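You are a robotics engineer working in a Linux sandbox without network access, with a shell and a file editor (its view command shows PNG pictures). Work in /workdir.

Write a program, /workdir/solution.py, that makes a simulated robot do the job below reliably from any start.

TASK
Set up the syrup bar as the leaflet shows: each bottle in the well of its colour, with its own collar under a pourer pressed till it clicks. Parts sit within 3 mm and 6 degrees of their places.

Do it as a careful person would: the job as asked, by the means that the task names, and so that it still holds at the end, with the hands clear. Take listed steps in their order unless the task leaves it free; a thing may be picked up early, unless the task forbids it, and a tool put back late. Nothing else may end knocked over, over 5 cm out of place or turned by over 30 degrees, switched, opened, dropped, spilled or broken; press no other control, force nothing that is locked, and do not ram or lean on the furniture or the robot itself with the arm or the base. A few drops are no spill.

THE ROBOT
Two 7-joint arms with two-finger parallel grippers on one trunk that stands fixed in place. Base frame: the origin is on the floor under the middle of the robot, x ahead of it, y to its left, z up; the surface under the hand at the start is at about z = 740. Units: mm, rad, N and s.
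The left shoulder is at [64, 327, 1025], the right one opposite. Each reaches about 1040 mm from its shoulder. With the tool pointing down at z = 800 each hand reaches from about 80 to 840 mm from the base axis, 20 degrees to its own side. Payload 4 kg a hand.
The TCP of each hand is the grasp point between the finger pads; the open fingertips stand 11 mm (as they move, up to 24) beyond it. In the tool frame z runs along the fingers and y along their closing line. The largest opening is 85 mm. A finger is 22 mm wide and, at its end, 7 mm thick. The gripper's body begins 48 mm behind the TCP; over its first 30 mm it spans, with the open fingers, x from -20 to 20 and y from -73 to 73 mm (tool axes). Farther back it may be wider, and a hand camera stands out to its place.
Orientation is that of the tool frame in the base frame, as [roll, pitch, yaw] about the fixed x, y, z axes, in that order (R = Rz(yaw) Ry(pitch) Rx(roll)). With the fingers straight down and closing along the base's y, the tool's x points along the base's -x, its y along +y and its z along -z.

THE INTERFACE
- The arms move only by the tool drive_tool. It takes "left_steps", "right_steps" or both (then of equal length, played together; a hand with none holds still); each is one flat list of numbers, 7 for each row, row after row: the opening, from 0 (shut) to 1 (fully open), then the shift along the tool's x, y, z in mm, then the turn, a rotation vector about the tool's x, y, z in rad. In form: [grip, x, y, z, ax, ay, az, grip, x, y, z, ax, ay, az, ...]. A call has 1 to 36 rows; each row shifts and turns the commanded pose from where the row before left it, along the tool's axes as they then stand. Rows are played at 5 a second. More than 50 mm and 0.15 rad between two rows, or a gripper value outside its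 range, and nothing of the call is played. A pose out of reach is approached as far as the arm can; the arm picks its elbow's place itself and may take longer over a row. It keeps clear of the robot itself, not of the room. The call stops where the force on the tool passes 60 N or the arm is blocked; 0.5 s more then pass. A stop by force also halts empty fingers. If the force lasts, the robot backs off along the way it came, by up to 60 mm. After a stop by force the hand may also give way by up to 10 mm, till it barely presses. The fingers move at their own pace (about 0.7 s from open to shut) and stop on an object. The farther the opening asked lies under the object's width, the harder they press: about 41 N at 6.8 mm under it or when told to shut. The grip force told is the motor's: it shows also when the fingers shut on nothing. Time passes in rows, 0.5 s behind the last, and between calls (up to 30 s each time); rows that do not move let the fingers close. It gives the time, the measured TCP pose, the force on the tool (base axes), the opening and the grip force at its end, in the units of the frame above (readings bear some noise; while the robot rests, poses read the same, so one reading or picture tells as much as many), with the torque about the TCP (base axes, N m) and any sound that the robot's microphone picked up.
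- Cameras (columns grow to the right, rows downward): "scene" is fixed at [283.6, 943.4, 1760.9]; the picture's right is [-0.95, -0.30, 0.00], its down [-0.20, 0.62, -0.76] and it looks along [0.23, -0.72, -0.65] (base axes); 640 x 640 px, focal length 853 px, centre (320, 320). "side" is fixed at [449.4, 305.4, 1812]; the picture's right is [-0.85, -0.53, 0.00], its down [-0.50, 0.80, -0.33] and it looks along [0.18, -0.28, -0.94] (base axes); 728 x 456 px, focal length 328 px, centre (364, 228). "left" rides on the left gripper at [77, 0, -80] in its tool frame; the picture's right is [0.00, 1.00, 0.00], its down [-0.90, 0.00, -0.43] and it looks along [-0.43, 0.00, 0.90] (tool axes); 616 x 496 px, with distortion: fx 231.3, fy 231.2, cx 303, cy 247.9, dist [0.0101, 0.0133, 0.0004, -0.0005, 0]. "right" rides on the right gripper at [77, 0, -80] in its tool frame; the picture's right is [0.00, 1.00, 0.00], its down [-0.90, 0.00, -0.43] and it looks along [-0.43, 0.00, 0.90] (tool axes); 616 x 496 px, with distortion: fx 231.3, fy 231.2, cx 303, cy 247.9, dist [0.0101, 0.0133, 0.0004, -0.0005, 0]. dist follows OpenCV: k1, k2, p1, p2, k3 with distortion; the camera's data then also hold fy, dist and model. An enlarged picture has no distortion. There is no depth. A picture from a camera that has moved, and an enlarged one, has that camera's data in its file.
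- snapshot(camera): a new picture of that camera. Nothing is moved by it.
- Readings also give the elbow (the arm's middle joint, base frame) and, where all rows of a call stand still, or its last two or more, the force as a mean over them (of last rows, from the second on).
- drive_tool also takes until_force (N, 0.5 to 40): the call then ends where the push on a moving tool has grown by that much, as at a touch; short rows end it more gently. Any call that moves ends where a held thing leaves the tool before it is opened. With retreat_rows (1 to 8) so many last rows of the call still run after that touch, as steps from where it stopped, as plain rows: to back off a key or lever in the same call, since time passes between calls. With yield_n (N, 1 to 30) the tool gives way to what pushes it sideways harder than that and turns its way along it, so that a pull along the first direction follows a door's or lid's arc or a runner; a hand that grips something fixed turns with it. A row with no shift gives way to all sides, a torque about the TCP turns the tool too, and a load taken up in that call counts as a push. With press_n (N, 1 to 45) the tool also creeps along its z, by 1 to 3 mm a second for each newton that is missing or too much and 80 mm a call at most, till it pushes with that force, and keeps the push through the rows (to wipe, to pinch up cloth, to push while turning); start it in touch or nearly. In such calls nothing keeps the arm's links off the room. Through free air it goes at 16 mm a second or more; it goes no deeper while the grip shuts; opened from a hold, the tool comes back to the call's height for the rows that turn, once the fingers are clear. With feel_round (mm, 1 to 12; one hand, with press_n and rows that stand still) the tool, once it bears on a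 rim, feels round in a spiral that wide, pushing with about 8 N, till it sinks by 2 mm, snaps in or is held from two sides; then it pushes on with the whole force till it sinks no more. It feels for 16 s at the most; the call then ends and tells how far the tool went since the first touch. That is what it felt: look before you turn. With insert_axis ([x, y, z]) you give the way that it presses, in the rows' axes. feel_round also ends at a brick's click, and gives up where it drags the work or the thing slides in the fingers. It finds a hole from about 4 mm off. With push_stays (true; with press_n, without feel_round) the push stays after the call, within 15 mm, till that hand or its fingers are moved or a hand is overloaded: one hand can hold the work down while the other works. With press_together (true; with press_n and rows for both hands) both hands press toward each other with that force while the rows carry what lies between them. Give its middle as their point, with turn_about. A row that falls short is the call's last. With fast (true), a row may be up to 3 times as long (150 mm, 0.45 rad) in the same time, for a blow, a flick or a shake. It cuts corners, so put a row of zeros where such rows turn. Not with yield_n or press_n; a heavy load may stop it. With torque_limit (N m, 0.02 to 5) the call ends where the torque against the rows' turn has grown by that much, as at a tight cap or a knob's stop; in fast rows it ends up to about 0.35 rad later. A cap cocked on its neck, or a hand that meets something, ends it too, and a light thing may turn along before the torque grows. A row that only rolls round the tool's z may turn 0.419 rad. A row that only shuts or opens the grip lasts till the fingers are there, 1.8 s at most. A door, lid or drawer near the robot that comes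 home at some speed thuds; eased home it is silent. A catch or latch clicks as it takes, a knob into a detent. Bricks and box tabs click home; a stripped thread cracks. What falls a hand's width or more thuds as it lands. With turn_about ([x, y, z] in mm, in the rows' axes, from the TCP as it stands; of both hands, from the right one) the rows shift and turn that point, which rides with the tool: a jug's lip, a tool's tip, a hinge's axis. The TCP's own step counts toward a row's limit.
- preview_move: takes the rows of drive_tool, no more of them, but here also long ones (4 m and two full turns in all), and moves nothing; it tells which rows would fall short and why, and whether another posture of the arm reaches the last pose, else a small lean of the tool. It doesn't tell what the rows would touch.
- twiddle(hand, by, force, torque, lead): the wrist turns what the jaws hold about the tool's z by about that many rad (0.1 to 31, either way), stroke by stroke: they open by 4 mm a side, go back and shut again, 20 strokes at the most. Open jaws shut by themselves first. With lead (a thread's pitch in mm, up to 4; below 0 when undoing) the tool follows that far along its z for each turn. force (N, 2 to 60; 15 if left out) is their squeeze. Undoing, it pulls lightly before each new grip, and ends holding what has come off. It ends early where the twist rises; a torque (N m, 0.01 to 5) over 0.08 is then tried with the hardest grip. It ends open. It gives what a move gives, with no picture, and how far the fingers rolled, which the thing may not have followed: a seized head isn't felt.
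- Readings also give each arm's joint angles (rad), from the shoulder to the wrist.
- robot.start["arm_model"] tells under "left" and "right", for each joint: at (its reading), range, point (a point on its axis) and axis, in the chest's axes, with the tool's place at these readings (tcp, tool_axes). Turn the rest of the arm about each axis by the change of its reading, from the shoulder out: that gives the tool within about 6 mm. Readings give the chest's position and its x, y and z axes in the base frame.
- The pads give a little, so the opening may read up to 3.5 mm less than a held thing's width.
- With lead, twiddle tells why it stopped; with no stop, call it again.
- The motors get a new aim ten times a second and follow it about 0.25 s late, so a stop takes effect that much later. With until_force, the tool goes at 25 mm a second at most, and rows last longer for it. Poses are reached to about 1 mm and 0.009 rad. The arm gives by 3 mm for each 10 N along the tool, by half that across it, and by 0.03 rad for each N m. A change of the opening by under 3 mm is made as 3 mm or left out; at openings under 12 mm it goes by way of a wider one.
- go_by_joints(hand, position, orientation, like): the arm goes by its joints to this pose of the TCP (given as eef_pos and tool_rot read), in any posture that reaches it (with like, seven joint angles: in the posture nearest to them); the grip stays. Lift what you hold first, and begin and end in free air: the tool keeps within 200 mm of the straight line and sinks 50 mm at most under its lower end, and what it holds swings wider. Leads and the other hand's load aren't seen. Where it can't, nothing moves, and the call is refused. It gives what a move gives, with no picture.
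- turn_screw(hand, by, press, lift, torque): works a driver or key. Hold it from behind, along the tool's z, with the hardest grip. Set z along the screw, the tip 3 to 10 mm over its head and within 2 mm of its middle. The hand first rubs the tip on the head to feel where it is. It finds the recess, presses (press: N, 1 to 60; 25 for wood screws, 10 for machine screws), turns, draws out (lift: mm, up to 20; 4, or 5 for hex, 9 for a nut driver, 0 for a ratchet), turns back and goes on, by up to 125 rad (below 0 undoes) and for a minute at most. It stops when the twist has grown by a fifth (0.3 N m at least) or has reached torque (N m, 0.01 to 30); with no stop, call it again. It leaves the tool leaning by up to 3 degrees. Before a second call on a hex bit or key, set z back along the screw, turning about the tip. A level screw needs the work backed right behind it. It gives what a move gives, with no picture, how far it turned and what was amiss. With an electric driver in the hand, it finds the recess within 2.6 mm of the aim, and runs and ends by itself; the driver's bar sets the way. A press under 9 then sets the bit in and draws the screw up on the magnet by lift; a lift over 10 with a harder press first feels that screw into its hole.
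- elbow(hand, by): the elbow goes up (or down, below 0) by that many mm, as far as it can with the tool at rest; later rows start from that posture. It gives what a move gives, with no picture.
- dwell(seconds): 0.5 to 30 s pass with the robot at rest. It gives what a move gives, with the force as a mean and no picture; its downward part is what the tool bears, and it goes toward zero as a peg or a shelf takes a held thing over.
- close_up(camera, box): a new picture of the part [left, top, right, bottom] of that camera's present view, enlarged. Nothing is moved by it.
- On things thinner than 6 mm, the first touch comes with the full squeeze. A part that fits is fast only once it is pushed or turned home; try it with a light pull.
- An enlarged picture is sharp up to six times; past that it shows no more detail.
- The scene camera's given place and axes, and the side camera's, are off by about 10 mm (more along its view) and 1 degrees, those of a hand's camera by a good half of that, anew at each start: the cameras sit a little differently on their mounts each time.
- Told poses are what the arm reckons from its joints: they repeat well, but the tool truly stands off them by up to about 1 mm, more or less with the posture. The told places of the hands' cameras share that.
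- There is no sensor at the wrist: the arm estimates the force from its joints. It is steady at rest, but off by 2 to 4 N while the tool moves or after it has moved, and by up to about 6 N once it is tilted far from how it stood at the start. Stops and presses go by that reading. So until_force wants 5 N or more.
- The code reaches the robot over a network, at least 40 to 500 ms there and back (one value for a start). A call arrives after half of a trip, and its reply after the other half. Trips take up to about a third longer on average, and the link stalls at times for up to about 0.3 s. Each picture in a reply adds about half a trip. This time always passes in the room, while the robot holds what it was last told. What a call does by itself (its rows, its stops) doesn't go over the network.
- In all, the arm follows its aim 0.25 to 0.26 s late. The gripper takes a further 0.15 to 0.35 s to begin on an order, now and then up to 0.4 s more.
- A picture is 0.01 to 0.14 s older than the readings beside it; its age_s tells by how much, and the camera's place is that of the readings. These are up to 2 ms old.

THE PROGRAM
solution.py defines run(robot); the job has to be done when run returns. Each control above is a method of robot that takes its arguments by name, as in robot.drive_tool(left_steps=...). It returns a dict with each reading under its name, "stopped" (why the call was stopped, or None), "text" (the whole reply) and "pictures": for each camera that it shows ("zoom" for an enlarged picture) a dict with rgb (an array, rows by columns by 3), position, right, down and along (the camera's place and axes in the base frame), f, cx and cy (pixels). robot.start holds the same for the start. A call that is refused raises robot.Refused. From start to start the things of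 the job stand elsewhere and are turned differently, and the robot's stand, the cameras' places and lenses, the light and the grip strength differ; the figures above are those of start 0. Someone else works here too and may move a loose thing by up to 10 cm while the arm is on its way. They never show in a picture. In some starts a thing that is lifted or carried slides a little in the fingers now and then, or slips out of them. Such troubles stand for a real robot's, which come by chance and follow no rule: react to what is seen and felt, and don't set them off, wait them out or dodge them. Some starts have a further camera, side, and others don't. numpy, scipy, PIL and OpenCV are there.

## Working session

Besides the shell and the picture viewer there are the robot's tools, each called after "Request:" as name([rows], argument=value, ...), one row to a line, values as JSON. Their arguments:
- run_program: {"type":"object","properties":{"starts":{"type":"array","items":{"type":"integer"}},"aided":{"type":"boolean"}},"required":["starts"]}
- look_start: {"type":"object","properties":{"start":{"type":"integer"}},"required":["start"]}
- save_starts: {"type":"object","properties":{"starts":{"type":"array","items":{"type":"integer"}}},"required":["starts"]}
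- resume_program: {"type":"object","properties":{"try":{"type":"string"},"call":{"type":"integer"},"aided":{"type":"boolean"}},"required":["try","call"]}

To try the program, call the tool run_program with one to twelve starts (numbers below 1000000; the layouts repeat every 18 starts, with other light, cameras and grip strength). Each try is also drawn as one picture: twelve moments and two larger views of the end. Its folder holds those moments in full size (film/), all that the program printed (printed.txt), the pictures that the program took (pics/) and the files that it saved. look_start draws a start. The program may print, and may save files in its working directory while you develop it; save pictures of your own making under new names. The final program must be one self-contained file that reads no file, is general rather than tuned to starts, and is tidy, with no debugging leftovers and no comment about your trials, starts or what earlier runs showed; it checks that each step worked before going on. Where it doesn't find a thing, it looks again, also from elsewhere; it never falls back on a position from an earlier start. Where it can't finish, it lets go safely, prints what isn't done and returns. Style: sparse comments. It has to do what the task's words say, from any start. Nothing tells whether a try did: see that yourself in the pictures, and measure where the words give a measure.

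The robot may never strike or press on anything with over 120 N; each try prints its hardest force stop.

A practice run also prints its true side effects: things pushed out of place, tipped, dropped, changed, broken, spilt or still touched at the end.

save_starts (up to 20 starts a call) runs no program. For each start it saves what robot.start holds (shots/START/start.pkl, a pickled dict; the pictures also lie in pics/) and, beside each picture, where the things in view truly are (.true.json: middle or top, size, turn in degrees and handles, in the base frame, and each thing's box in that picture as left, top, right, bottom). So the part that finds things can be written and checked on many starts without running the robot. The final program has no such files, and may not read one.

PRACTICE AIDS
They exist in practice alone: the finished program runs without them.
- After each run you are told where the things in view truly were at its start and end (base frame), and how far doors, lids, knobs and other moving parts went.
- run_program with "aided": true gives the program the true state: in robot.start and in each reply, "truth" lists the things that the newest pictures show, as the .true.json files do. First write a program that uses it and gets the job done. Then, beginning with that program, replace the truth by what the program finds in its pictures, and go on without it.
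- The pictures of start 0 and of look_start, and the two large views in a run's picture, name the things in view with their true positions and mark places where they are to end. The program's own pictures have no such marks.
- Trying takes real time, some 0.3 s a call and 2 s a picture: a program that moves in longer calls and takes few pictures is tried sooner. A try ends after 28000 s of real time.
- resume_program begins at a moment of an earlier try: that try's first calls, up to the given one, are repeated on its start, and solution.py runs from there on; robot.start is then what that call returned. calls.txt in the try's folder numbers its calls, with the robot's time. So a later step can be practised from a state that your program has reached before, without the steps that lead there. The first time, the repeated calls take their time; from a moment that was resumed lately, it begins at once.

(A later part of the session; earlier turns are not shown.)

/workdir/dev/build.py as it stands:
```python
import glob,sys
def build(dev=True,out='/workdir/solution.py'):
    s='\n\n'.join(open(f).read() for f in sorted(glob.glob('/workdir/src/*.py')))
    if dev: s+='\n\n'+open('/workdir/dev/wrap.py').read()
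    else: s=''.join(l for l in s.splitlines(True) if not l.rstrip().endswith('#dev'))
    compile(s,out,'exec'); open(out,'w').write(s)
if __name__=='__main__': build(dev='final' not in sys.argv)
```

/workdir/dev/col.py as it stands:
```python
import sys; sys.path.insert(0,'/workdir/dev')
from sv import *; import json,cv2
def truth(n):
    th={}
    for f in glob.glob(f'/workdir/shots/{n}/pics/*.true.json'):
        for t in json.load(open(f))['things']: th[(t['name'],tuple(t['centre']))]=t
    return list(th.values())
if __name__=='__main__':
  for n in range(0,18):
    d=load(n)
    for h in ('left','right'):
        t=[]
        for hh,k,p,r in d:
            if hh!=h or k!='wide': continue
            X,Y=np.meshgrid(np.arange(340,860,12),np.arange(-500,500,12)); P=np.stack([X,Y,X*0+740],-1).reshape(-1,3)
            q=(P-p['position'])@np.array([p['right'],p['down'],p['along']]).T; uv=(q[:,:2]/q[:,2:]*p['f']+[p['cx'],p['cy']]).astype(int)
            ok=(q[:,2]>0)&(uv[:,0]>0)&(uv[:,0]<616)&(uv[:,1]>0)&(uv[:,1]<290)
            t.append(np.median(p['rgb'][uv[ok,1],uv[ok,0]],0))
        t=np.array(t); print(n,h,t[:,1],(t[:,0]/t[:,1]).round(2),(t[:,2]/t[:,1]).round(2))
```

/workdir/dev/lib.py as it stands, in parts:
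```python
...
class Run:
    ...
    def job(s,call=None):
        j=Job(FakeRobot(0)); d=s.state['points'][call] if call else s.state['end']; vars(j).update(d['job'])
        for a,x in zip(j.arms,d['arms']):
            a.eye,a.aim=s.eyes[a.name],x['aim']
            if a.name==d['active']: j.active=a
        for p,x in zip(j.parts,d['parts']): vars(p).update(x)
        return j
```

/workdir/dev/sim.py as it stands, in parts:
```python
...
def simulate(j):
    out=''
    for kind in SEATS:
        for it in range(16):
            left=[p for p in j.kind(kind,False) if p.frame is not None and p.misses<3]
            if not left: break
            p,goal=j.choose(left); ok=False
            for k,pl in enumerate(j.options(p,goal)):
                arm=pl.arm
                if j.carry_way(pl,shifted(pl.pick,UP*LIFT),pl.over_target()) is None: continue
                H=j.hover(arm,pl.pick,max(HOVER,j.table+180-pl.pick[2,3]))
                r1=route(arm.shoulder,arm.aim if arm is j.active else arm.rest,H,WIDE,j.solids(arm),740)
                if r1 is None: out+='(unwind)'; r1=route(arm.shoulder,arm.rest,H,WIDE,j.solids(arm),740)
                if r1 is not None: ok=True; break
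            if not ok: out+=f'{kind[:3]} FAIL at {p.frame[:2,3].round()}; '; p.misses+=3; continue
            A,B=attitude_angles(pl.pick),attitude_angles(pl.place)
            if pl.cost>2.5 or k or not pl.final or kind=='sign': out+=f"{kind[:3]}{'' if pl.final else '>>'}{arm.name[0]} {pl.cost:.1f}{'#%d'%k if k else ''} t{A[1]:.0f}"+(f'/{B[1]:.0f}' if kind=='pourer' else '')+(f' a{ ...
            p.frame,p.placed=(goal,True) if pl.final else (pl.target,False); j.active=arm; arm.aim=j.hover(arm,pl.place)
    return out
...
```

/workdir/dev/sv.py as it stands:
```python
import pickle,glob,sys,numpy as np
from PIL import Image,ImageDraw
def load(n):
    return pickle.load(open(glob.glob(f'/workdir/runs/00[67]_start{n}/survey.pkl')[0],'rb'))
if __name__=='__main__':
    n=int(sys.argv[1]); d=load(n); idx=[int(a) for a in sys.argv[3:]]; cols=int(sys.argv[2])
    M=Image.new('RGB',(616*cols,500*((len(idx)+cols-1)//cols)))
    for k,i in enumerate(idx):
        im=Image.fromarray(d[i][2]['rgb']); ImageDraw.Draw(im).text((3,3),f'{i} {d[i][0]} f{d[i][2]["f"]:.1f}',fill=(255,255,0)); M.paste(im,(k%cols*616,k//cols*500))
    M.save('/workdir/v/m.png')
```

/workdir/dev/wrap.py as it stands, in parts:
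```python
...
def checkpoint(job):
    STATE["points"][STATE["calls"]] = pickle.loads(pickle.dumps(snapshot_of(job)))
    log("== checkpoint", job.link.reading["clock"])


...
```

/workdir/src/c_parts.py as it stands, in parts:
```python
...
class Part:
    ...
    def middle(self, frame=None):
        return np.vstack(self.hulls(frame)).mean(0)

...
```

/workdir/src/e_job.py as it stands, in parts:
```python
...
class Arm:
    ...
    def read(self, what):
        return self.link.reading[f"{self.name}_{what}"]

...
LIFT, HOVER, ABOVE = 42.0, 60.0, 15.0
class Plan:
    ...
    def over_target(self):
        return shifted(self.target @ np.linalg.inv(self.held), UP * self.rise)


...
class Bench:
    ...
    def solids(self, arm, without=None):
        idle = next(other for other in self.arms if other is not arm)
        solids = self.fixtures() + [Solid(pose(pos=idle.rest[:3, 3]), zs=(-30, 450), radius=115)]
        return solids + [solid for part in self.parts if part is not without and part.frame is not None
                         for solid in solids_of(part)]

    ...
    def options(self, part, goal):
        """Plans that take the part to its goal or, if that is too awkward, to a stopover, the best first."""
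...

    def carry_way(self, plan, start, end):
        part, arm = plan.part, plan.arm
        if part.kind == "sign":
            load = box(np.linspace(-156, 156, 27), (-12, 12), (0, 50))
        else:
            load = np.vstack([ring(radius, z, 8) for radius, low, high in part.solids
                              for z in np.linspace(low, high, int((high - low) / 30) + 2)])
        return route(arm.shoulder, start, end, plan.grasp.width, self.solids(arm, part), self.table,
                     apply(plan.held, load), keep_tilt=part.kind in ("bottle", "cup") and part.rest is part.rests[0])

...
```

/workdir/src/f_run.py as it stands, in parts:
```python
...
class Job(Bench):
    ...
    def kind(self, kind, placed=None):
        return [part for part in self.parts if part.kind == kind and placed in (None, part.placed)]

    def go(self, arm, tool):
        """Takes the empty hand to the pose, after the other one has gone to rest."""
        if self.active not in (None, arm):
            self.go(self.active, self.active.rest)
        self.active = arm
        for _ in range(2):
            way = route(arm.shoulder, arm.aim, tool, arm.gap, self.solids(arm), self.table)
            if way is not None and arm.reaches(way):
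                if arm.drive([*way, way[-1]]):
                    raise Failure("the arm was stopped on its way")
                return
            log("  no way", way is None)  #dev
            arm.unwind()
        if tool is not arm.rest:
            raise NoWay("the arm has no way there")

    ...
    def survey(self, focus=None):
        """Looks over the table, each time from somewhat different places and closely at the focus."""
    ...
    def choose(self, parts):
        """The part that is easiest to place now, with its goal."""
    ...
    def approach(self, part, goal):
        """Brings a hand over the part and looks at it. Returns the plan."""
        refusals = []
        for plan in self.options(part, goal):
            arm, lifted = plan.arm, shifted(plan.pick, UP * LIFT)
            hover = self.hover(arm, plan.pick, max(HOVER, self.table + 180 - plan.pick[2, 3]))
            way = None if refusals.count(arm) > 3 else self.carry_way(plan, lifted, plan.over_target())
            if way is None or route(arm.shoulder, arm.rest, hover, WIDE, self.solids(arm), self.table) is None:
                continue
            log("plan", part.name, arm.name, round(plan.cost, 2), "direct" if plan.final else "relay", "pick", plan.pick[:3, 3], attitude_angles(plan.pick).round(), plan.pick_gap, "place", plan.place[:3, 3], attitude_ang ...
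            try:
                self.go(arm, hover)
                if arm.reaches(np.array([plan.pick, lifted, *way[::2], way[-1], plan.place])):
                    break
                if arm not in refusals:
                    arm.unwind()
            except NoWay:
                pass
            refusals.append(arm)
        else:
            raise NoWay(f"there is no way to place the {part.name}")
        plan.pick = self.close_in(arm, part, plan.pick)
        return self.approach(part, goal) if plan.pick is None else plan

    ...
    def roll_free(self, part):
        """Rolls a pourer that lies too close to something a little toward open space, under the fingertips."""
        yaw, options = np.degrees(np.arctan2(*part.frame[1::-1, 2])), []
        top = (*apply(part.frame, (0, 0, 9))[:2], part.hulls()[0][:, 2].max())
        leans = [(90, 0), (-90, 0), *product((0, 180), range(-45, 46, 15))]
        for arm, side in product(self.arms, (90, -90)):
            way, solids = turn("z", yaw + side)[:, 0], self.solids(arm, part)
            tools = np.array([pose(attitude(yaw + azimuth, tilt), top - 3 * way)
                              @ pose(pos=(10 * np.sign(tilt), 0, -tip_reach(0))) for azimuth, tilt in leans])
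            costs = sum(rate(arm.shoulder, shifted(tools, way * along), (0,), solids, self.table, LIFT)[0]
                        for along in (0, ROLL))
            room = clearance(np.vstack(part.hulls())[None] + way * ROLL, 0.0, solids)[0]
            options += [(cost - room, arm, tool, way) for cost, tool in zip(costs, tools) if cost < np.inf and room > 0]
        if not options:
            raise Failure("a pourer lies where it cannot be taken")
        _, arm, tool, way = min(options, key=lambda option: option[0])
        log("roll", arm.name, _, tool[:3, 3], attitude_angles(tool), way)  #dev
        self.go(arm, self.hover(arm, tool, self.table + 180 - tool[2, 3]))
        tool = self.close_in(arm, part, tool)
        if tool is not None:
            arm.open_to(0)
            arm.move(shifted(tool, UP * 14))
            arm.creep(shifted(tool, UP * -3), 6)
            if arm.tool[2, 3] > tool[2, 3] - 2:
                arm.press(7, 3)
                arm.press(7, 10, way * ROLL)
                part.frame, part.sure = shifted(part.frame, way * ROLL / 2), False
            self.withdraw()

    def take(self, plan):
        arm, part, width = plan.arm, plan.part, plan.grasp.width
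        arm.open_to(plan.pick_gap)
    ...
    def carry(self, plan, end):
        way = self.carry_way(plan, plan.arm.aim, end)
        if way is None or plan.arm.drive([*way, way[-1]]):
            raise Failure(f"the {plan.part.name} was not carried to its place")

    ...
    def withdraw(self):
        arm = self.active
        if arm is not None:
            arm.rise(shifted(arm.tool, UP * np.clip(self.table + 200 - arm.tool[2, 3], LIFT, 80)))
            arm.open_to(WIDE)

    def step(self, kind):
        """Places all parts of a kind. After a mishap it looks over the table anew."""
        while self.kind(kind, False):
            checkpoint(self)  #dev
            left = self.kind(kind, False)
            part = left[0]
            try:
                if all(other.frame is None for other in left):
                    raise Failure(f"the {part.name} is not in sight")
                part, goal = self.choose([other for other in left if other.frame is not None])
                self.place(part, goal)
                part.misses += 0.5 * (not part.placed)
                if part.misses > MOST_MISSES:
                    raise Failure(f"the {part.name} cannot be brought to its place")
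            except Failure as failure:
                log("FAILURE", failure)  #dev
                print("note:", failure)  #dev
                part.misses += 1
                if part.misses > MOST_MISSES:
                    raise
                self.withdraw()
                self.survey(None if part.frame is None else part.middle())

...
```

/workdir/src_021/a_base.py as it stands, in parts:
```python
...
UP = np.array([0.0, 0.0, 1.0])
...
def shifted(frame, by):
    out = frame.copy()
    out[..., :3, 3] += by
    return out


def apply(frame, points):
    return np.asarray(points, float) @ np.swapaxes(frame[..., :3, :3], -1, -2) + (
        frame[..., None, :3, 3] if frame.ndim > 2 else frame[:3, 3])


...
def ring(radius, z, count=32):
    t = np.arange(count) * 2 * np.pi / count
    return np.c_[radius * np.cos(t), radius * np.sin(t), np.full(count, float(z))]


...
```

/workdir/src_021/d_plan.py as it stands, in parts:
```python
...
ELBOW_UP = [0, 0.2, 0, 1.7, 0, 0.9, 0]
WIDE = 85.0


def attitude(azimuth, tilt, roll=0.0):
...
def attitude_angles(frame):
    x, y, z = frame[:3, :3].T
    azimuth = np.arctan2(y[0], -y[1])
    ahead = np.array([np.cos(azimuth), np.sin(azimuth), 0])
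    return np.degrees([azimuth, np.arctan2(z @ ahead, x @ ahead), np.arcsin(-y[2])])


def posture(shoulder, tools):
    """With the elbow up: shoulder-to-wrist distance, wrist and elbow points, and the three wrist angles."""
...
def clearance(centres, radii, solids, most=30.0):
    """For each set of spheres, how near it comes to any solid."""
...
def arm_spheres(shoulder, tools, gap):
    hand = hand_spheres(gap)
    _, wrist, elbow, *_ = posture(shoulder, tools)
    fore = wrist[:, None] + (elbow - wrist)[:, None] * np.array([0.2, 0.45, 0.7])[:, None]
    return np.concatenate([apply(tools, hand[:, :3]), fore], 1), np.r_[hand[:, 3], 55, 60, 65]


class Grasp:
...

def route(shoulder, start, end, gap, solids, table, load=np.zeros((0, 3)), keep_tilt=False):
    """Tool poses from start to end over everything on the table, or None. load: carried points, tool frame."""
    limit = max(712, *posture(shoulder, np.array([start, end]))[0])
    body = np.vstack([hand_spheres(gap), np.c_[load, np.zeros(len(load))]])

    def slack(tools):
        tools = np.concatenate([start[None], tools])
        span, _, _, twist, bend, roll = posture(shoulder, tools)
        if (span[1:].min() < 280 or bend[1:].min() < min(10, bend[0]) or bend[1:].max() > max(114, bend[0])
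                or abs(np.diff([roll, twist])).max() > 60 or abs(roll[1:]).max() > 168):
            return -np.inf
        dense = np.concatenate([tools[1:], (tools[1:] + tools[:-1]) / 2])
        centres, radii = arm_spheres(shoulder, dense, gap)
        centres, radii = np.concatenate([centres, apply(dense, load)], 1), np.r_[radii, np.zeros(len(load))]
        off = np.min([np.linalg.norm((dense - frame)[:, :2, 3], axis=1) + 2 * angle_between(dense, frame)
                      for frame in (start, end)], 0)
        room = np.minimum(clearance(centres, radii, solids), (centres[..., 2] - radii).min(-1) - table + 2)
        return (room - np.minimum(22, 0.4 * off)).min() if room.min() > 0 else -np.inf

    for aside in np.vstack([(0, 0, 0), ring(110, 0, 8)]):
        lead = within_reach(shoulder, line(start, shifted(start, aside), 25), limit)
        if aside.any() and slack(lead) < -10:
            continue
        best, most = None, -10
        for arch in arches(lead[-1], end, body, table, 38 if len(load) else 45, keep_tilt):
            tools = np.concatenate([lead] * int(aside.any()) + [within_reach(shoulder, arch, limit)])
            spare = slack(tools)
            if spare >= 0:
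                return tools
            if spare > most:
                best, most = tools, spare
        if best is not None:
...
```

```bash
cd /workdir/dev; cat > t20.py <<'E'
from lib import *
r=Run('023_start41'); j=r.job(568)
part,goal=j.choose(j.kind('post',False))
for n,plan in enumerate(j.options(part,goal)):
    arm=plan.arm; lifted=shifted(plan.pick,UP*LIFT)
    w=j.carry_way(plan,lifted,plan.over_target())
    print(n,arm.name,round(plan.cost,2),attitude_angles(plan.pick).round(),attitude_angles(plan.place).round(),None if w is None else (len(w),w[:,2,3].max().round()))
    if w is not None:
        load=apply(plan.held,np.vstack([ring(radius, z, 8) for radius, low, high in part.solids for z in np.linspace(low, high, int((high - low) / 30) + 2)]))
        t=w; c,ra=arm_spheres(arm.shoulder,t,14); cl=clearance(np.concatenate([c,apply(t,load)],1),np.r_[ra,np.zeros(len(load))],j.solids(arm,part))
        p=posture(arm.shoulder,t)
        print(np.c_[t[:,:3,3],cl,p[0],p[3],p[4],p[5]].round())
        for d in ((0,0,0),(-.6,-.6,0),(.6,.6,0),(0,0,-.5)):
            print(d,j.carry_way(plan,shifted(lifted,d),plan.over_target()) is not None)
        break
E
python3 t20.py
```

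```text
0 right 0.96 [36. 35. -0.] [36. 35. -0.] (31, 1106.0)
[[ 609. -357.  973.   12.  472.   44.   41.  -85.]
 [ 624. -342.  973.   12.  481.   44.   41.  -82.]
 [ 640. -326.  973.   12.  492.   42.   40.  -78.]
 [ 656. -310.  973.   12.  503.   41.   39.  -75.]
 [ 670. -296.  973.   12.  513.   40.   39.  -72.]
 [ 678. -288.  973.   14.  519.   39.   39.  -70.]
 [ 678. -288.  987.   16.  525.   37.   41.  -68.]
 [ 678. -288. 1010.   30.  535.   35.   44.  -65.]
 [ 678. -288. 1050.   30.  554.   32.   49.  -60.]
 [ 678. -288. 1086.   30.  573.   29.   54.  -56.]
 [ 678. -288. 1106.   30.  584.   28.   57.  -54.]
 [ 680. -275. 1106.   30.  584.   27.   57.  -52.]
 [ 682. -252. 1106.   30.  585.   26.   55.  -49.]
 [ 686. -215. 1106.   30.  587.   24.   54.  -44.]
 [ 690. -178. 1106.   30.  593.   21.   53.  -39.]
 [ 694. -141. 1106.   30.  600.   19.   52.  -34.]
 [ 698. -104. 1106.   20.  610.   16.   52.  -29.]
 [ 702.  -67. 1106.   13.  621.   13.   52.  -23.]
 [ 706.  -30. 1106.   25.  635.   11.   53.  -19.]
 [ 710.    7. 1106.   17.  650.    8.   55.  -14.]
 [ 714.   44. 1106.   30.  668.    6.   57.  -10.]
 [ 719.   81. 1106.   24.  686.    3.   60.   -6.]
 [ 723.  118. 1106.   30.  707.    2.   65.   -3.]
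 [ 712.  144. 1106.   20.  712.   -0.   67.    0.]
 [ 702.  157. 1106.   13.  712.   -1.   67.    2.]
 [ 697.  164. 1106.   12.  712.   -1.   67.    2.]
 [ 702.  168. 1092.    8.  712.   -1.   66.    2.]
 [ 711.  175. 1069.   14.  712.   -1.   64.    3.]
 [ 724.  185. 1031.   26.  712.   -2.   60.    3.]
 [ 731.  191.  999.   30.  709.   -2.   56.    3.]
 [ 731.  191.  981.   15.  703.   -2.   53.    3.]]
(0, 0, 0) True
(-0.6, -0.6, 0) True
(0.6, 0.6, 0) True
(0, 0, -0.5) False
```

```bash
cd /workdir; python3 - <<'E'
def sub(f,a,b):
    s=open(f).read(); assert s.count(a)==1,(f,a,s.count(a)); open(f,'w').write(s.replace(a,b))
F='src/d_plan.py'
sub(F,'''def route(shoulder, start, end, gap, solids, table, load=np.zeros((0, 3)), keep_tilt=False):
    """Tool poses from start to end over everything on the table, or None. load: carried points, tool frame."""
''','''def route(shoulder, start, end, gap, solids, table, squeeze, load=np.zeros((0, 3)), keep_tilt=False):
    """Tool poses from start to end over everything on the table, or None.

    squeeze: how much of the usual margin may be given up. load: carried points in the tool frame.
    """
''')
sub(F,"slack(lead) < -10:","slack(lead) < -squeeze:")
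sub(F,"best, most = None, -10","best, most = None, -squeeze")
sub(F,'''WIDE = 85.0
''','''WIDE = 85.0
MARGIN, PLANNED_SQUEEZE, MOST_SQUEEZE = 22.0, 10.0, 14.0
''')
sub(F,"np.minimum(22, 0.4 * off)","np.minimum(MARGIN, 0.4 * off)")
F='src/e_job.py'
sub(F,"def carry_way(self, plan, start, end):","def carry_way(self, plan, start, end, squeeze):")
sub(F,"self.solids(arm, part), self.table,\n                     apply(plan.held","self.solids(arm, part), self.table, squeeze,\n                     apply(plan.held")
sub(F,'''    def carry_way(''','''    def empty_way(self, arm, start, end, gap, squeeze):
        return route(arm.shoulder, start, end, gap, self.solids(arm), self.table, squeeze)

    def carry_way(''')
F='src/f_run.py'
sub(F,"way = route(arm.shoulder, arm.aim, tool, arm.gap, self.solids(arm), self.table)","way = self.empty_way(arm, arm.aim, tool, arm.gap, MOST_SQUEEZE)")
sub(F,'''            way = None if refusals.count(arm) > 3 else self.carry_way(plan, lifted, plan.over_target())
            if way is None or route(arm.shoulder, arm.rest, hover, WIDE, self.solids(arm), self.table) is None:
                continue
''','''            if refusals.count(arm) > 3 or self.empty_way(arm, arm.rest, hover, WIDE, PLANNED_SQUEEZE) is None:
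                continue
            way = self.carry_way(plan, lifted, plan.over_target(), PLANNED_SQUEEZE)
            if way is None:
                continue
''')
sub(F,"way = self.carry_way(plan, plan.arm.aim, end)","way = self.carry_way(plan, plan.arm.aim, end, MOST_SQUEEZE)")
sub('dev/sim.py',"pl.over_target()) is None","pl.over_target(),10) is None")
s=open('dev/sim.py').read().replace("j.solids(arm),740)","j.solids(arm),740,10)"); open('dev/sim.py','w').write(s)
E
grep -n "route(" src/*.py; cd dev; python3 sim.py 5 14; python3 lg.py 023_start41 322 335 | grep -v "seen\|around" | cut -c1-250; python3 lg.py 023_start39 330 341 | grep -v "seen" | cut -c1-200
```

```text
src/d_plan.py:232:def route(shoulder, start, end, gap, solids, table, squeeze, load=np.zeros((0, 3)), keep_tilt=False):
src/e_job.py:257:        return route(arm.shoulder, start, end, gap, self.solids(arm), self.table, squeeze)
src/e_job.py:266:        return route(arm.shoulder, start, end, plan.grasp.width, self.solids(arm, part), self.table, squeeze,
5 poul 3.6 t12/-78; pou>>l 3.2 t18/-42; posr 1.2#3 t42; sigl 3.5 t57 a-40;  5
14 coll 2.9 t42; sig>>r 5.6#2 t-10 a0; sigr 3.5 t42 a0;  6
323 left 10 at [813.6 167.6 919.9] [-5.7 25.1 0.1] err [-0.2 0.1 -0.] F [-0.7, 2.1, 1.6] gap 85.1
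326 left 5 at [813.9 167.2 827.3] [-5.7 25.1 0.1] err [0.1 -0.3 -0.1] F [0.2, 1.2, 3.3] gap 85.1
327 inspect pourer [0.4 -0.8 0.] 1.3 0.75 colour 1 at [834.4 164.7 755.9]
328 left 2 at [813.9 167.3 827.7] [-5.7 25.1 0.1] err [0. -0.1 0.3] F [0.3, 1.1, 3.3] gap 49.2
329 left 3 at [814.4 167.5 801.9] [-6.8 25.1 0.1] err [0.1 0.3 0.2] F [-1.7, 1.6, 0.0] gap 49.2
330 left 7 {uf8} at [814.3 167.5 767.5] [-6.8 25.1 0.1] err [-0. 0.3 0.1] F [-0.6, 2.1, 1.1] gap 49.2
331 left 2 at [814.2 167. 767.9] [-7.2 25.1 0.1] err [-0.1 -0.3 0.4] F [-1.5, 1.5, 1.2] gap 31.4
332 left 4 at [814. 167.1 809.7] [-7.1 24.8 -0.1] err [-0.3 -0.1 0.3] F [-0.8, 0.3, -1.3] gap 31.4
333 left 45 at [808.6 166.6 944.2] [-12. 20.4 -0.2] err [138.6 15.5 15.] F [0.4, 1.0, 0.0] gap 0.0 ['heard: thud', 'stopped in row 8 (left hand): the held thing left the tool]
333 FAILURE the pourer slipped out
334 left 4 at [808.2 166.9 985.7] [-11.9 20.4 -0.2] err [-0.4 0.3 -0.5] F [-0.5, 0.0, -1.6] gap 0.0
335 left 2 at [808.2 166.9 986.1] [-11.9 20.5 -0.2] err [-0.3 0.2 0.] F [-0.5, 0.0, -1.4] gap 85.1
330 right 43 at [483.9 -144.1 790.2] [-0.1 -24.9 12.] err [0.1 -0.2 -0.2] F [-0.4, -0.5, -0.7] gap 8.0
331 in hand [0.5 -0.2 0.4] 0.0 0.9 loose [0.4 -0.2 0.3] 0.3 0.9 
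332 right 4 {uf6} at [484.4 -144.1 771.9] [-0.2 -25. 12.] err [0.9 0.2 -0.1] F [0.2, -1.0, -0.7] gap 0.0 ['stopped in row 4 (right hand): the held thing left the tool]
333 right 2 at [484.4 -144.1 771.9] [-0.2 -25. 12.] err [0. 0. 0.] F [0.2, -1.1, -0.6] gap 20.0
334 right 4 at [483.9 -143.8 814.] [-0.1 -24.9 12.] err [-0.5 0.3 0.1] F [0.4, 0.5, -1.4] gap 20.0
335 right 3 at [483.6 -144.2 836.] [-0.1 -24.9 12.] err [-0.4 -0.2 0.1] F [-0.8, -1.2, -1.0] gap 20.0
336 right 2 at [483.6 -144.2 835.9] [-0.2 -25. 12.] err [-0.3 -0.1 -0.] F [-1.0, -1.2, -1.0] gap 84.8
336 == checkpoint 557.1
336 plan pourer right 1.14 direct pick [462.7 -140. 768.1] [0. -35. -0.] 49.5 place [673.1 -105.5 906.6] [-48. 55. -0.] 43.5
338 right 11 at [462.9 -140. 920.5] [-0. -35. 0.] err [0.2 0. -0.4] F [1.8, -0.9, 1.3] gap 84.8
340 FAILURE the pourer is not where it was
341 right 4 at [463. -140. 963.] [-0. -34.9 0.] err [0.1 0. 0.5] F [-0.4, -0.5, 0.5] gap 84.8
```

```bash
cd /workdir; python3 dev/build.py final; wc -l solution.py; awk 'length>120{print FILENAME": "FNR": "length}' solution.py; python3 -m pyflakes solution.py 2>&1 | head; grep -n "#" solution.py; grep -n "log(\|keep(\|note_fit\|checkpoint\|open(\|print(" solution.py; python3 - <<'E'
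import ast,re,collections
s=open('/workdir/solution.py').read(); t=ast.parse(s)
names=[]
for n in ast.walk(t):
    if isinstance(n,(ast.FunctionDef,ast.ClassDef)): names.append(n.name)
    if isinstance(n,ast.Attribute) and isinstance(n.ctx,ast.Store): names.append(n.attr)
    if isinstance(n,ast.Name) and isinstance(n.ctx,ast.Store): names.append(n.id)
    if isinstance(n,ast.arg): names.append(n.arg)
    if isinstance(n,ast.alias): names.append(n.asname or n.name)
print([n for n in set(names) if len(re.findall(r'\b'+re.escape(n)+r'\b',s))<2])
for f in ast.walk(t):
    if isinstance(f,ast.FunctionDef):
        st={n.id for n in ast.walk(f) if isinstance(n,ast.Name) and isinstance(n.ctx,ast.Store)}|{a.arg for a in f.args.args}
        ld={n.id for n in ast.walk(f) if isinstance(n,ast.Name) and isinstance(n.ctx,ast.Load)}
        u=st-ld-{'_','self'}
        if u: print(f.name,u)
E
```

```text
1676 solution.py
python3.13: No module named pyflakes
15:# The rack in its own frame: origin on the table amid the wells, x toward the post holes.
81:# Hue range in degrees and least saturation, once the table's colour is balanced.
321:# Weights on red, green and blue that rise from the table (or from white) into each stuff.
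1016:# For each kind: height of its origin in the finished bar, and how far it goes down from the first touch.
1157:# Where the left hand looks from: x, y, z, azimuth and tilt. The right hand's places are their mirror images.
1664:            print(f"Stopped: {failure}.")
1670:            print(f"The hand did not get back to rest: {failure}.")
1672:        print(f"Not done: {', '.join(left)}." if left else "The syrup bar is set up.")
[]
```

```bash
cd /workdir; python3 - <<'E'
def sub(f,a,b):
    s=open(f).read(); assert s.count(a)==1,(f,a,s.count(a)); open(f,'w').write(s.replace(a,b))
F='src/f_run.py'
sub(F,'''        while self.kind(kind, False):
            checkpoint(self)  #dev
            left = self.kind(kind, False)
            part = left[0]
            try:
                if all(''','''        mishap = False
        while self.kind(kind, False):
            if not mishap: checkpoint(self)  #dev
            left = self.kind(kind, False)
            if not mishap:
                part = left[0]
            try:
                if mishap:
                    self.withdraw()
                    self.survey(None if part.frame is None else part.middle())
                    checkpoint(self)  #dev
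                    mishap = False
                if all(''')
sub(F,'''                    raise
                self.withdraw()
                self.survey(None if part.frame is None else part.middle())
''','''                    raise
                mishap = True
''')
E
sed -n '/def step/,/^def run/p' src/f_run.py
```

```text
    def step(self, kind):
        """Places all parts of a kind. After a mishap it looks over the table anew."""
        mishap = False
        while self.kind(kind, False):
            if not mishap: checkpoint(self)  #dev
            left = self.kind(kind, False)
            if not mishap:
                part = left[0]
            try:
                if mishap:
                    self.withdraw()
                    self.survey(None if part.frame is None else part.middle())
                    checkpoint(self)  #dev
                    mishap = False
                if all(other.frame is None for other in left):
                    raise Failure(f"the {part.name} is not in sight")
                part, goal = self.choose([other for other in left if other.frame is not None])
                self.place(part, goal)
                part.misses += 0.5 * (not part.placed)
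                if part.misses > MOST_MISSES:
                    raise Failure(f"the {part.name} cannot be brought to its place")
            except Failure as failure:
                log("FAILURE", failure)  #dev
                print("note:", failure)  #dev
                part.misses += 1
                if part.misses > MOST_MISSES:
                    raise
                mishap = True

    def find_rack(self):
        if self.wells: return  #dev
        for arm in self.arms:
            arm.unwind()
        for attempts_left in (2, 1, 0):
            try:
                return self.survey()
            except Failure:
                if not attempts_left:
                    raise

    def work(self):
        try:
            self.find_rack()
            for kind in SEATS:
                self.step(kind)
        except Failure as failure:
            print(f"Stopped: {failure}.")
        try:
            self.withdraw()
            if self.active is not None:
                self.go(self.active, self.active.rest)
        except Failure as failure:
            print(f"The hand did not get back to rest: {failure}.")
        left = [part.name for part in self.parts if not part.placed]
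        print(f"Not done: {', '.join(left)}." if left else "The syrup bar is set up.")


def run(robot):
```

```bash
cd /workdir; python3 - <<'E'
def sub(f,a,b):
    s=open(f).read(); assert s.count(a)==1,(f,a,s.count(a)); open(f,'w').write(s.replace(a,b))
F='src/f_run.py'
sub(F,'''        mishap = False
        while self.kind(kind, False):
            if not mishap: checkpoint(self)  #dev
            left = self.kind(kind, False)
            if not mishap:
                part = left[0]
            try:
                if mishap:
                    self.withdraw()
                    self.survey(None if part.frame is None else part.middle())
                    checkpoint(self)  #dev
                    mishap = False
''','''        troubled = None
        while self.kind(kind, False):
            left = self.kind(kind, False)
            part = troubled or left[0]
            try:
                if troubled:
                    self.withdraw()
                    self.survey(None if part.frame is None else part.middle())
                    troubled = None
                checkpoint(self)  #dev
''')
sub(F,'''                print("note:", failure)  #dev
''','')
sub(F,'''                    raise
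                mishap = True
''','''                    raise
                print(f"Looking again: {failure}.")
                troubled = part
''')
E
python3 dev/build.py final; awk 'length>120{print FILENAME": "FNR": "length}' solution.py; sed -n '/^class Link/,/^class Plan/p' solution.py | head -60; sed -n '/def step/,$p' solution.py; cp solution.py /tmp/final_a.py
```

```text
class Link:
    """The robot's controls, with the newest readings and the count of clicks heard."""

    def __init__(self, robot):
        self.robot, self.reading, self.clicks = robot, robot.start, 0

    def call(self, control, **arguments):
        try:
            reply = getattr(self.robot, control)(**arguments)
        except self.robot.Refused as refusal:
            raise Failure(f"{control} was refused: {refusal}") from None
        if "left_eef_pos" in reply:
            self.reading = reply
        self.clicks += sum(row.startswith("heard") and ("snap" in row or "click" in row)
                           for row in reply["text"].splitlines())
        return reply


class Arm:
    def __init__(self, link, name):
        self.link, self.name, self.side = link, name, 1 if name == "left" else -1
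        start = link.reading
        self.shoulder = np.array([60.0, 330.0 * self.side, 0]) + start["chest position"]
        self.eye, self.lens = Eye(), start["pictures"][name]
        self.opening, self.aim = 1.0, self.tool
        self.rest = pose(attitude(15 * self.side, 12), (400, 490 * self.side, 1130))

    def read(self, what):
        return self.link.reading[f"{self.name}_{what}"]

    @property
    def tool(self):
        return pose(Rotation.from_euler("xyz", self.read("tool_rot")).as_matrix(), self.read("eef_pos"))

    @property
    def gap(self):
        return self.read("finger_gap")

    def rows(self, tools, split=True):
        rows, at = [], self.aim
        for tool in tools:
            step = np.linalg.inv(at) @ tool
            count = int(max(np.linalg.norm(step[:3, 3]) / 49, np.radians(angle_between(at, tool)) / 0.147)) + 1
            swing = Rotation.from_matrix(step[:3, :3]).as_rotvec() / (count if split else 1)
            for k in range(count if split else 1):
                shift = Rotation.from_rotvec(-k * swing).apply(step[:3, 3]) / (count if split else 1)
                rows.append([self.opening, *shift, *swing])
            at = tool
        return np.array(rows)

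    def drive(self, tools, **options):
        """Plays these tool poses. Returns why the arm stopped early, or None."""
        rows = self.rows(tools)
        for first in range(0, len(rows), 36):
            reply = self.link.call("drive_tool", **{f"{self.name}_steps": rows[first:first + 36].ravel().tolist()},
                                   **options)
            if reply["stopped"]:
                break
        tool, aim = self.tool, tools[-1]
        astray = np.linalg.norm((tool - aim)[:3, 3]) > 2.5 or angle_between(tool, aim) > 0.7
    def step(self, kind):
        """Places all parts of a kind. After a mishap it looks over the table anew."""
        troubled = None
        while self.kind(kind, False):
            left = self.kind(kind, False)
            part = troubled or left[0]
            try:
                if troubled:
                    self.withdraw()
                    self.survey(None if part.frame is None else part.middle())
                    troubled = None
                if all(other.frame is None for other in left):
                    raise Failure(f"the {part.name} is not in sight")
                part, goal = self.choose([other for other in left if other.frame is not None])
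                self.place(part, goal)
                part.misses += 0.5 * (not part.placed)
                if part.misses > MOST_MISSES:
                    raise Failure(f"the {part.name} cannot be brought to its place")
            except Failure as failure:
                part.misses += 1
                if part.misses > MOST_MISSES:
                    raise
                print(f"Looking again: {failure}.")
                troubled = part

    def find_rack(self):
        for arm in self.arms:
            arm.unwind()
        for attempts_left in (2, 1, 0):
            try:
                return self.survey()
            except Failure:
                if not attempts_left:
                    raise

    def work(self):
        try:
            self.find_rack()
            for kind in SEATS:
                self.step(kind)
        except Failure as failure:
            print(f"Stopped: {failure}.")
        try:
            self.withdraw()
            if self.active is not None:
                self.go(self.active, self.active.rest)
        except Failure as failure:
            print(f"The hand did not get back to rest: {failure}.")
        left = [part.name for part in self.parts if not part.placed]
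        print(f"Not done: {', '.join(left)}." if left else "The syrup bar is set up.")


def run(robot):
    Job(robot).work()
```

Request:
run_program(starts=[40,48,49,51,52,71])

```text
start 40: the program ran to its end; ended at 1123 s after 727 calls; force stops 0; side effects: none; picture: runs/024_start40/film.png
truly, at the start (base frame, mm): red syrup bottle middle [801.0, 293.0, 814.0], turned -99.0 degrees; red collar middle [404.0, 91.0, 746.0], turned -132.0 degrees; yellow syrup bottle middle [671.0, 321.0, 814.0], turned 4.0 degrees; yellow collar middle [439.0, -162.0, 746.0], turned -100.0 degrees; green syrup bottle middle [505.0, 129.0, 814.0], turned 10.0 degrees; green collar middle [430.0, -5.0, 746.0], turned 66.0 degrees; purple syrup bottle middle [784.0, 116.0, 814.0], turned 46.0 degrees; purple collar middle [566.0, -97.0, 746.0], turned -40.0 degrees; blue syrup bottle middle [588.0, 246.0, 814.0], turned -54.0 degrees; blue collar middle [567.0, 33.0, 746.0], turned 140.0 degrees; white straw cup middle [812.0, -179.0, 800.0], turned -117.0 degrees; sign post middle [615.0, -449.0, 844.0], turned -106.0 degrees; sign post middle [679.0, -468.0, 844.0], turned -106.0 degrees; pink sign middle [724.0, -338.0, 765.0], turned -176.0 degrees; black pourer middle [494.0, 53.0, 756.0], turned 6.0 degrees; black pourer middle [577.0, 161.0, 756.0], turned -95.0 degrees
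truly, at the end (base frame, mm): red syrup bottle middle [680.0, 129.0, 820.0], turned -99.0 degrees; red collar middle [681.0, 130.0, 874.0], turned -121.0 degrees; yellow syrup bottle middle [680.0, 58.0, 820.0], turned -20.0 degrees; yellow collar middle [680.0, 58.0, 874.0], turned -67.0 degrees; green syrup bottle middle [680.0, -13.0, 820.0], turned 2.0 degrees; green collar middle [680.0, -14.0, 874.0], turned 19.0 degrees; purple syrup bottle middle [680.0, -86.0, 820.0], turned 35.0 degrees; purple collar middle [680.0, -86.0, 874.0], turned -3.0 degrees; blue syrup bottle middle [680.0, -158.0, 820.0], turned -78.0 degrees; blue collar middle [680.0, -158.0, 874.0], turned 128.0 degrees; white straw cup middle [680.0, -229.0, 806.0], turned -99.0 degrees; sign post middle [736.0, -194.0, 850.0], turned -86.0 degrees; sign post middle [736.0, 94.0, 850.0], turned -94.0 degrees; pink sign middle [736.0, -51.0, 961.0], turned 90.0 degrees; black pourer middle [680.0, -158.0, 906.0], turned -169.0 degrees; black pourer middle [680.0, -13.0, 906.0], turned -156.0 degrees
Looking again: the pourer is not where it was.
Looking again: the pourer is not where it was.
Looking again: the cup slipped out.
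The syrup bar is set up.

start 48: the program ran to its end; ended at 912 s after 540 calls; force stops 0; side effects: none; picture: runs/024_start48/film.png
truly, at the start (base frame, mm): red syrup bottle middle [633.0, 311.0, 814.0], turned -151.0 degrees; red collar middle [541.0, 269.0, 746.0], turned 131.0 degrees; yellow syrup bottle middle [593.0, 161.0, 814.0], turned 169.0 degrees; yellow collar middle [549.0, -364.0, 746.0], turned 115.0 degrees; green syrup bottle middle [749.0, 416.0, 814.0], turned -30.0 degrees; green collar middle [528.0, 106.0, 746.0], turned -97.0 degrees; purple syrup bottle middle [812.0, 17.0, 814.0], turned -11.0 degrees; purple collar middle [800.0, 126.0, 746.0], turned -122.0 degrees; blue syrup bottle middle [748.0, 260.0, 814.0], turned 131.0 degrees; blue collar middle [360.0, 19.0, 746.0], turned 86.0 degrees; white straw cup middle [531.0, -176.0, 800.0], turned 103.0 degrees; sign post middle [631.0, -398.0, 844.0], turned -85.0 degrees; sign post middle [697.0, -392.0, 844.0], turned -85.0 degrees; pink sign middle [815.0, -192.0, 765.0], turned 78.0 degrees; black pourer middle [471.0, 18.0, 756.0], turned -139.0 degrees; black pourer middle [598.0, 59.0, 756.0], turned 67.0 degrees
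truly, at the end (base frame, mm): red syrup bottle middle [680.0, 130.0, 820.0], turned -151.0 degrees; red collar middle [680.0, 130.0, 874.0], turned 130.0 degrees; yellow syrup bottle middle [680.0, 59.0, 820.0], turned 169.0 degrees; yellow collar middle [680.0, 59.0, 874.0], turned 80.0 degrees; green syrup bottle middle [680.0, -14.0, 820.0], turned -53.0 degrees; green collar middle [681.0, -14.0, 874.0], turned -97.0 degrees; purple syrup bottle middle [680.0, -86.0, 820.0], turned -23.0 degrees; purple collar middle [681.0, -86.0, 874.0], turned -134.0 degrees; blue syrup bottle middle [680.0, -158.0, 820.0], turned 131.0 degrees; blue collar middle [681.0, -158.0, 874.0], turned 61.0 degrees; white straw cup middle [680.0, -230.0, 806.0], turned 91.0 degrees; sign post middle [736.0, 94.0, 850.0], turned -84.0 degrees; sign post middle [736.0, -194.0, 850.0], turned -74.0 degrees; pink sign middle [735.0, -50.0, 961.0], turned 90.0 degrees; black pourer middle [680.0, -158.0, 906.0], turned 83.0 degrees; black pourer middle [680.0, 59.0, 906.0], turned -147.0 degrees
The syrup bar is set up.

start 49: the program ran to its end; ended at 889 s after 559 calls; force stops 0; side effects: none; picture: runs/024_start49/film.png
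truly, at the start (base frame, mm): red syrup bottle middle [702.0, 270.0, 814.0], turned 32.0 degrees; red collar middle [466.0, -117.0, 746.0], turned -79.0 degrees; yellow syrup bottle middle [628.0, 384.0, 814.0], turned -122.0 degrees; yellow collar middle [556.0, 92.0, 746.0], turned -87.0 degrees; green syrup bottle middle [835.0, 383.0, 814.0], turned 40.0 degrees; green collar middle [830.0, 231.0, 746.0], turned -22.0 degrees; purple syrup bottle middle [815.0, 140.0, 814.0], turned 7.0 degrees; purple collar middle [615.0, 220.0, 746.0], turned 84.0 degrees; blue syrup bottle middle [477.0, -25.0, 814.0], turned 101.0 degrees; blue collar middle [593.0, -14.0, 746.0], turned 99.0 degrees; white straw cup middle [467.0, -191.0, 800.0], turned 1.0 degrees; sign post middle [626.0, -451.0, 844.0], turned -113.0 degrees; sign post middle [687.0, -477.0, 844.0], turned -113.0 degrees; pink sign middle [798.0, -310.0, 765.0], turned 73.0 degrees; black pourer middle [525.0, 155.0, 756.0], turned 138.0 degrees; black pourer middle [456.0, 179.0, 756.0], turned -21.0 degrees
truly, at the end (base frame, mm): red syrup bottle middle [680.0, 130.0, 820.0], turned 29.0 degrees; red collar middle [680.0, 129.0, 874.0], turned -68.0 degrees; yellow syrup bottle middle [680.0, 58.0, 820.0], turned -148.0 degrees; yellow collar middle [680.0, 58.0, 874.0], turned -37.0 degrees; green syrup bottle middle [680.0, -14.0, 820.0], turned 16.0 degrees; green collar middle [680.0, -14.0, 874.0], turned -37.0 degrees; purple syrup bottle middle [680.0, -86.0, 820.0], turned -18.0 degrees; purple collar middle [681.0, -86.0, 874.0], turned 120.0 degrees; blue syrup bottle middle [680.0, -157.0, 820.0], turned 88.0 degrees; blue collar middle [680.0, -157.0, 874.0], turned 63.0 degrees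; white straw cup middle [680.0, -230.0, 806.0], turned -71.0 degrees; sign post middle [736.0, -194.0, 850.0], turned -90.0 degrees; sign post middle [736.0, 94.0, 850.0], turned -101.0 degrees; pink sign middle [737.0, -51.0, 961.0], turned 90.0 degrees; black pourer middle [680.0, 130.0, 906.0], turned -92.0 degrees; black pourer middle [680.0, -157.0, 906.0], turned -168.0 degrees
Looking again: the yellow bottle slipped out.
The syrup bar is set up.

start 51: the program ran to its end; ended at 1138 s after 705 calls; force stops 0; side effects: none; picture: runs/024_start51/film.png
truly, at the start (base frame, mm): red syrup bottle middle [584.0, 285.0, 814.0], turned 16.0 degrees; red collar middle [821.0, 73.0, 746.0], turned -145.0 degrees; yellow syrup bottle middle [780.0, -21.0, 814.0], turned 6.0 degrees; yellow collar middle [554.0, -177.0, 746.0], turned 55.0 degrees; green syrup bottle middle [810.0, 295.0, 814.0], turned 41.0 degrees; green collar middle [426.0, 40.0, 746.0], turned 176.0 degrees; purple syrup bottle middle [665.0, 213.0, 814.0], turned 150.0 degrees; purple collar middle [447.0, -143.0, 746.0], turned 142.0 degrees; blue syrup bottle middle [500.0, 333.0, 814.0], turned -54.0 degrees; blue collar middle [398.0, -70.0, 746.0], turned 164.0 degrees; white straw cup middle [832.0, -239.0, 800.0], turned -117.0 degrees; sign post middle [614.0, -484.0, 844.0], turned -63.0 degrees; sign post middle [673.0, -454.0, 844.0], turned -63.0 degrees; pink sign middle [521.0, -366.0, 765.0], turned 4.0 degrees; black pourer middle [546.0, 116.0, 756.0], turned 153.0 degrees; black pourer middle [504.0, -4.0, 756.0], turned 179.0 degrees
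truly, at the end (base frame, mm): red syrup bottle middle [680.0, 130.0, 820.0], turned 4.0 degrees; red collar middle [680.0, 129.0, 874.0], turned -160.0 degrees; yellow syrup bottle middle [680.0, 57.0, 820.0], turned 7.0 degrees; yellow collar middle [681.0, 57.0, 874.0], turned 67.0 degrees; green syrup bottle middle [681.0, -14.0, 820.0], turned 17.0 degrees; green collar middle [681.0, -14.0, 874.0], turned -147.0 degrees; purple syrup bottle middle [680.0, -86.0, 820.0], turned 149.0 degrees; purple collar middle [680.0, -86.0, 874.0], turned -105.0 degrees; blue syrup bottle middle [681.0, -157.0, 820.0], turned -54.0 degrees; blue collar middle [681.0, -158.0, 874.0], turned -150.0 degrees; white straw cup middle [681.0, -230.0, 806.0], turned -93.0 degrees; sign post middle [736.0, 94.0, 850.0], turned -51.0 degrees; sign post middle [736.0, -194.0, 850.0], turned -39.0 degrees; pink sign middle [736.0, -51.0, 961.0], turned -90.0 degrees; black pourer middle [680.0, 57.0, 906.0], turned -95.0 degrees; black pourer middle [681.0, -14.0, 906.0], turned -95.0 degrees
Looking again: the fingers missed the red collar.
Looking again: the purple collar slipped out.
Looking again: the red collar slipped out.
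The syrup bar is set up.

start 52: the program ran to its end; ended at 1341 s after 778 calls; force stops 0; side effects: none; picture: runs/024_start52/film.png
truly, at the start (base frame, mm): red syrup bottle middle [471.0, 224.0, 814.0], turned -57.0 degrees; red collar middle [735.0, 253.0, 746.0], turned 98.0 degrees; yellow syrup bottle middle [579.0, 303.0, 814.0], turned -75.0 degrees; yellow collar middle [829.0, -78.0, 746.0], turned -75.0 degrees; green syrup bottle middle [818.0, 254.0, 814.0], turned 97.0 degrees; green collar middle [650.0, 248.0, 746.0], turned -1.0 degrees; purple syrup bottle middle [794.0, 357.0, 814.0], turned 34.0 degrees; purple collar middle [485.0, 76.0, 746.0], turned 13.0 degrees; blue syrup bottle middle [680.0, 395.0, 814.0], turned -136.0 degrees; blue collar middle [539.0, -265.0, 746.0], turned -98.0 degrees; white straw cup middle [404.0, -110.0, 800.0], turned 123.0 degrees; sign post middle [691.0, -477.0, 844.0], turned -72.0 degrees; sign post middle [753.0, -457.0, 844.0], turned -72.0 degrees; pink sign middle [612.0, -345.0, 765.0], turned -7.0 degrees; black pourer middle [524.0, 147.0, 756.0], turned 6.0 degrees; black pourer middle [480.0, 3.0, 756.0], turned -132.0 degrees
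truly, at the end (base frame, mm): red syrup bottle middle [680.0, 130.0, 820.0], turned -70.0 degrees; red collar middle [680.0, 130.0, 874.0], turned 96.0 degrees; yellow syrup bottle middle [679.0, 57.0, 820.0], turned -85.0 degrees; yellow collar middle [680.0, 57.0, 874.0], turned -74.0 degrees; green syrup bottle middle [680.0, -13.0, 820.0], turned 85.0 degrees; green collar middle [680.0, -14.0, 874.0], turned -1.0 degrees; purple syrup bottle middle [680.0, -86.0, 820.0], turned -3.0 degrees; purple collar middle [680.0, -86.0, 874.0], turned -10.0 degrees; blue syrup bottle middle [680.0, -157.0, 820.0], turned -137.0 degrees; blue collar middle [680.0, -157.0, 874.0], turned -110.0 degrees; white straw cup middle [402.0, -110.0, 800.0], turned 123.0 degrees; sign post middle [691.0, -477.0, 844.0], turned -72.0 degrees; sign post middle [753.0, -457.0, 844.0], turned -72.0 degrees; pink sign middle [612.0, -345.0, 765.0], turned -7.0 degrees; black pourer middle [680.0, 130.0, 906.0], turned 83.0 degrees; black pourer middle [679.0, 57.0, 906.0], turned 108.0 degrees
Looking again: the purple bottle slipped out.
Looking again: the pourer slipped out.
Looking again: the pourer is not where it was.
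Looking again: the pourer is not where it was.
Looking again: the pourer is not where it was.
Looking again: the pourer is not where it was.
Looking again: the pourer is not where it was.
Stopped: the pourer is not where it was.
Not done: pourer, cup, post, post, sign.

start 71: the program ran to its end; ended at 1135 s after 666 calls; force stops 0; side effects: none; picture: runs/024_start71/film.png
truly, at the start (base frame, mm): red syrup bottle middle [638.0, 376.0, 814.0], turned -169.0 degrees; red collar middle [372.0, -88.0, 746.0], turned 126.0 degrees; yellow syrup bottle middle [826.0, 111.0, 814.0], turned 82.0 degrees; yellow collar middle [451.0, 11.0, 746.0], turned -104.0 degrees; green syrup bottle middle [659.0, 500.0, 814.0], turned 45.0 degrees; green collar middle [943.0, 255.0, 746.0], turned -93.0 degrees; purple syrup bottle middle [782.0, 234.0, 814.0], turned 32.0 degrees; purple collar middle [531.0, -52.0, 746.0], turned -97.0 degrees; blue syrup bottle middle [439.0, 355.0, 814.0], turned 122.0 degrees; blue collar middle [541.0, 287.0, 746.0], turned -155.0 degrees; white straw cup middle [455.0, -115.0, 800.0], turned 57.0 degrees; sign post middle [689.0, -394.0, 844.0], turned -59.0 degrees; sign post middle [746.0, -360.0, 844.0], turned -59.0 degrees; pink sign middle [814.0, -118.0, 765.0], turned 100.0 degrees; black pourer middle [601.0, -71.0, 756.0], turned 68.0 degrees; black pourer middle [458.0, 72.0, 756.0], turned -12.0 degrees
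truly, at the end (base frame, mm): red syrup bottle middle [680.0, 179.0, 820.0], turned 180.0 degrees; red collar middle [680.0, 180.0, 874.0], turned 163.0 degrees; yellow syrup bottle middle [680.0, 108.0, 820.0], turned 106.0 degrees; yellow collar middle [680.0, 107.0, 874.0], turned -92.0 degrees; green syrup bottle middle [680.0, 37.0, 820.0], turned 9.0 degrees; green collar middle [680.0, 36.0, 874.0], turned -79.0 degrees; purple syrup bottle middle [680.0, -35.0, 820.0], turned 20.0 degrees; purple collar middle [680.0, -35.0, 874.0], turned -76.0 degrees; blue syrup bottle middle [680.0, -108.0, 820.0], turned 157.0 degrees; blue collar middle [680.0, -108.0, 874.0], turned -178.0 degrees; white straw cup middle [680.0, -181.0, 806.0], turned 87.0 degrees; sign post middle [736.0, 144.0, 850.0], turned -59.0 degrees; sign post middle [736.0, -144.0, 850.0], turned -47.0 degrees; pink sign middle [735.0, -1.0, 961.0], turned 90.0 degrees; black pourer middle [680.0, -35.0, 906.0], turned 90.0 degrees; black pourer middle [680.0, -108.0, 906.0], turned -157.0 degrees
Looking again: the cup slipped out.
Looking again: the sign is not where it was.
The syrup bar is set up.
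```

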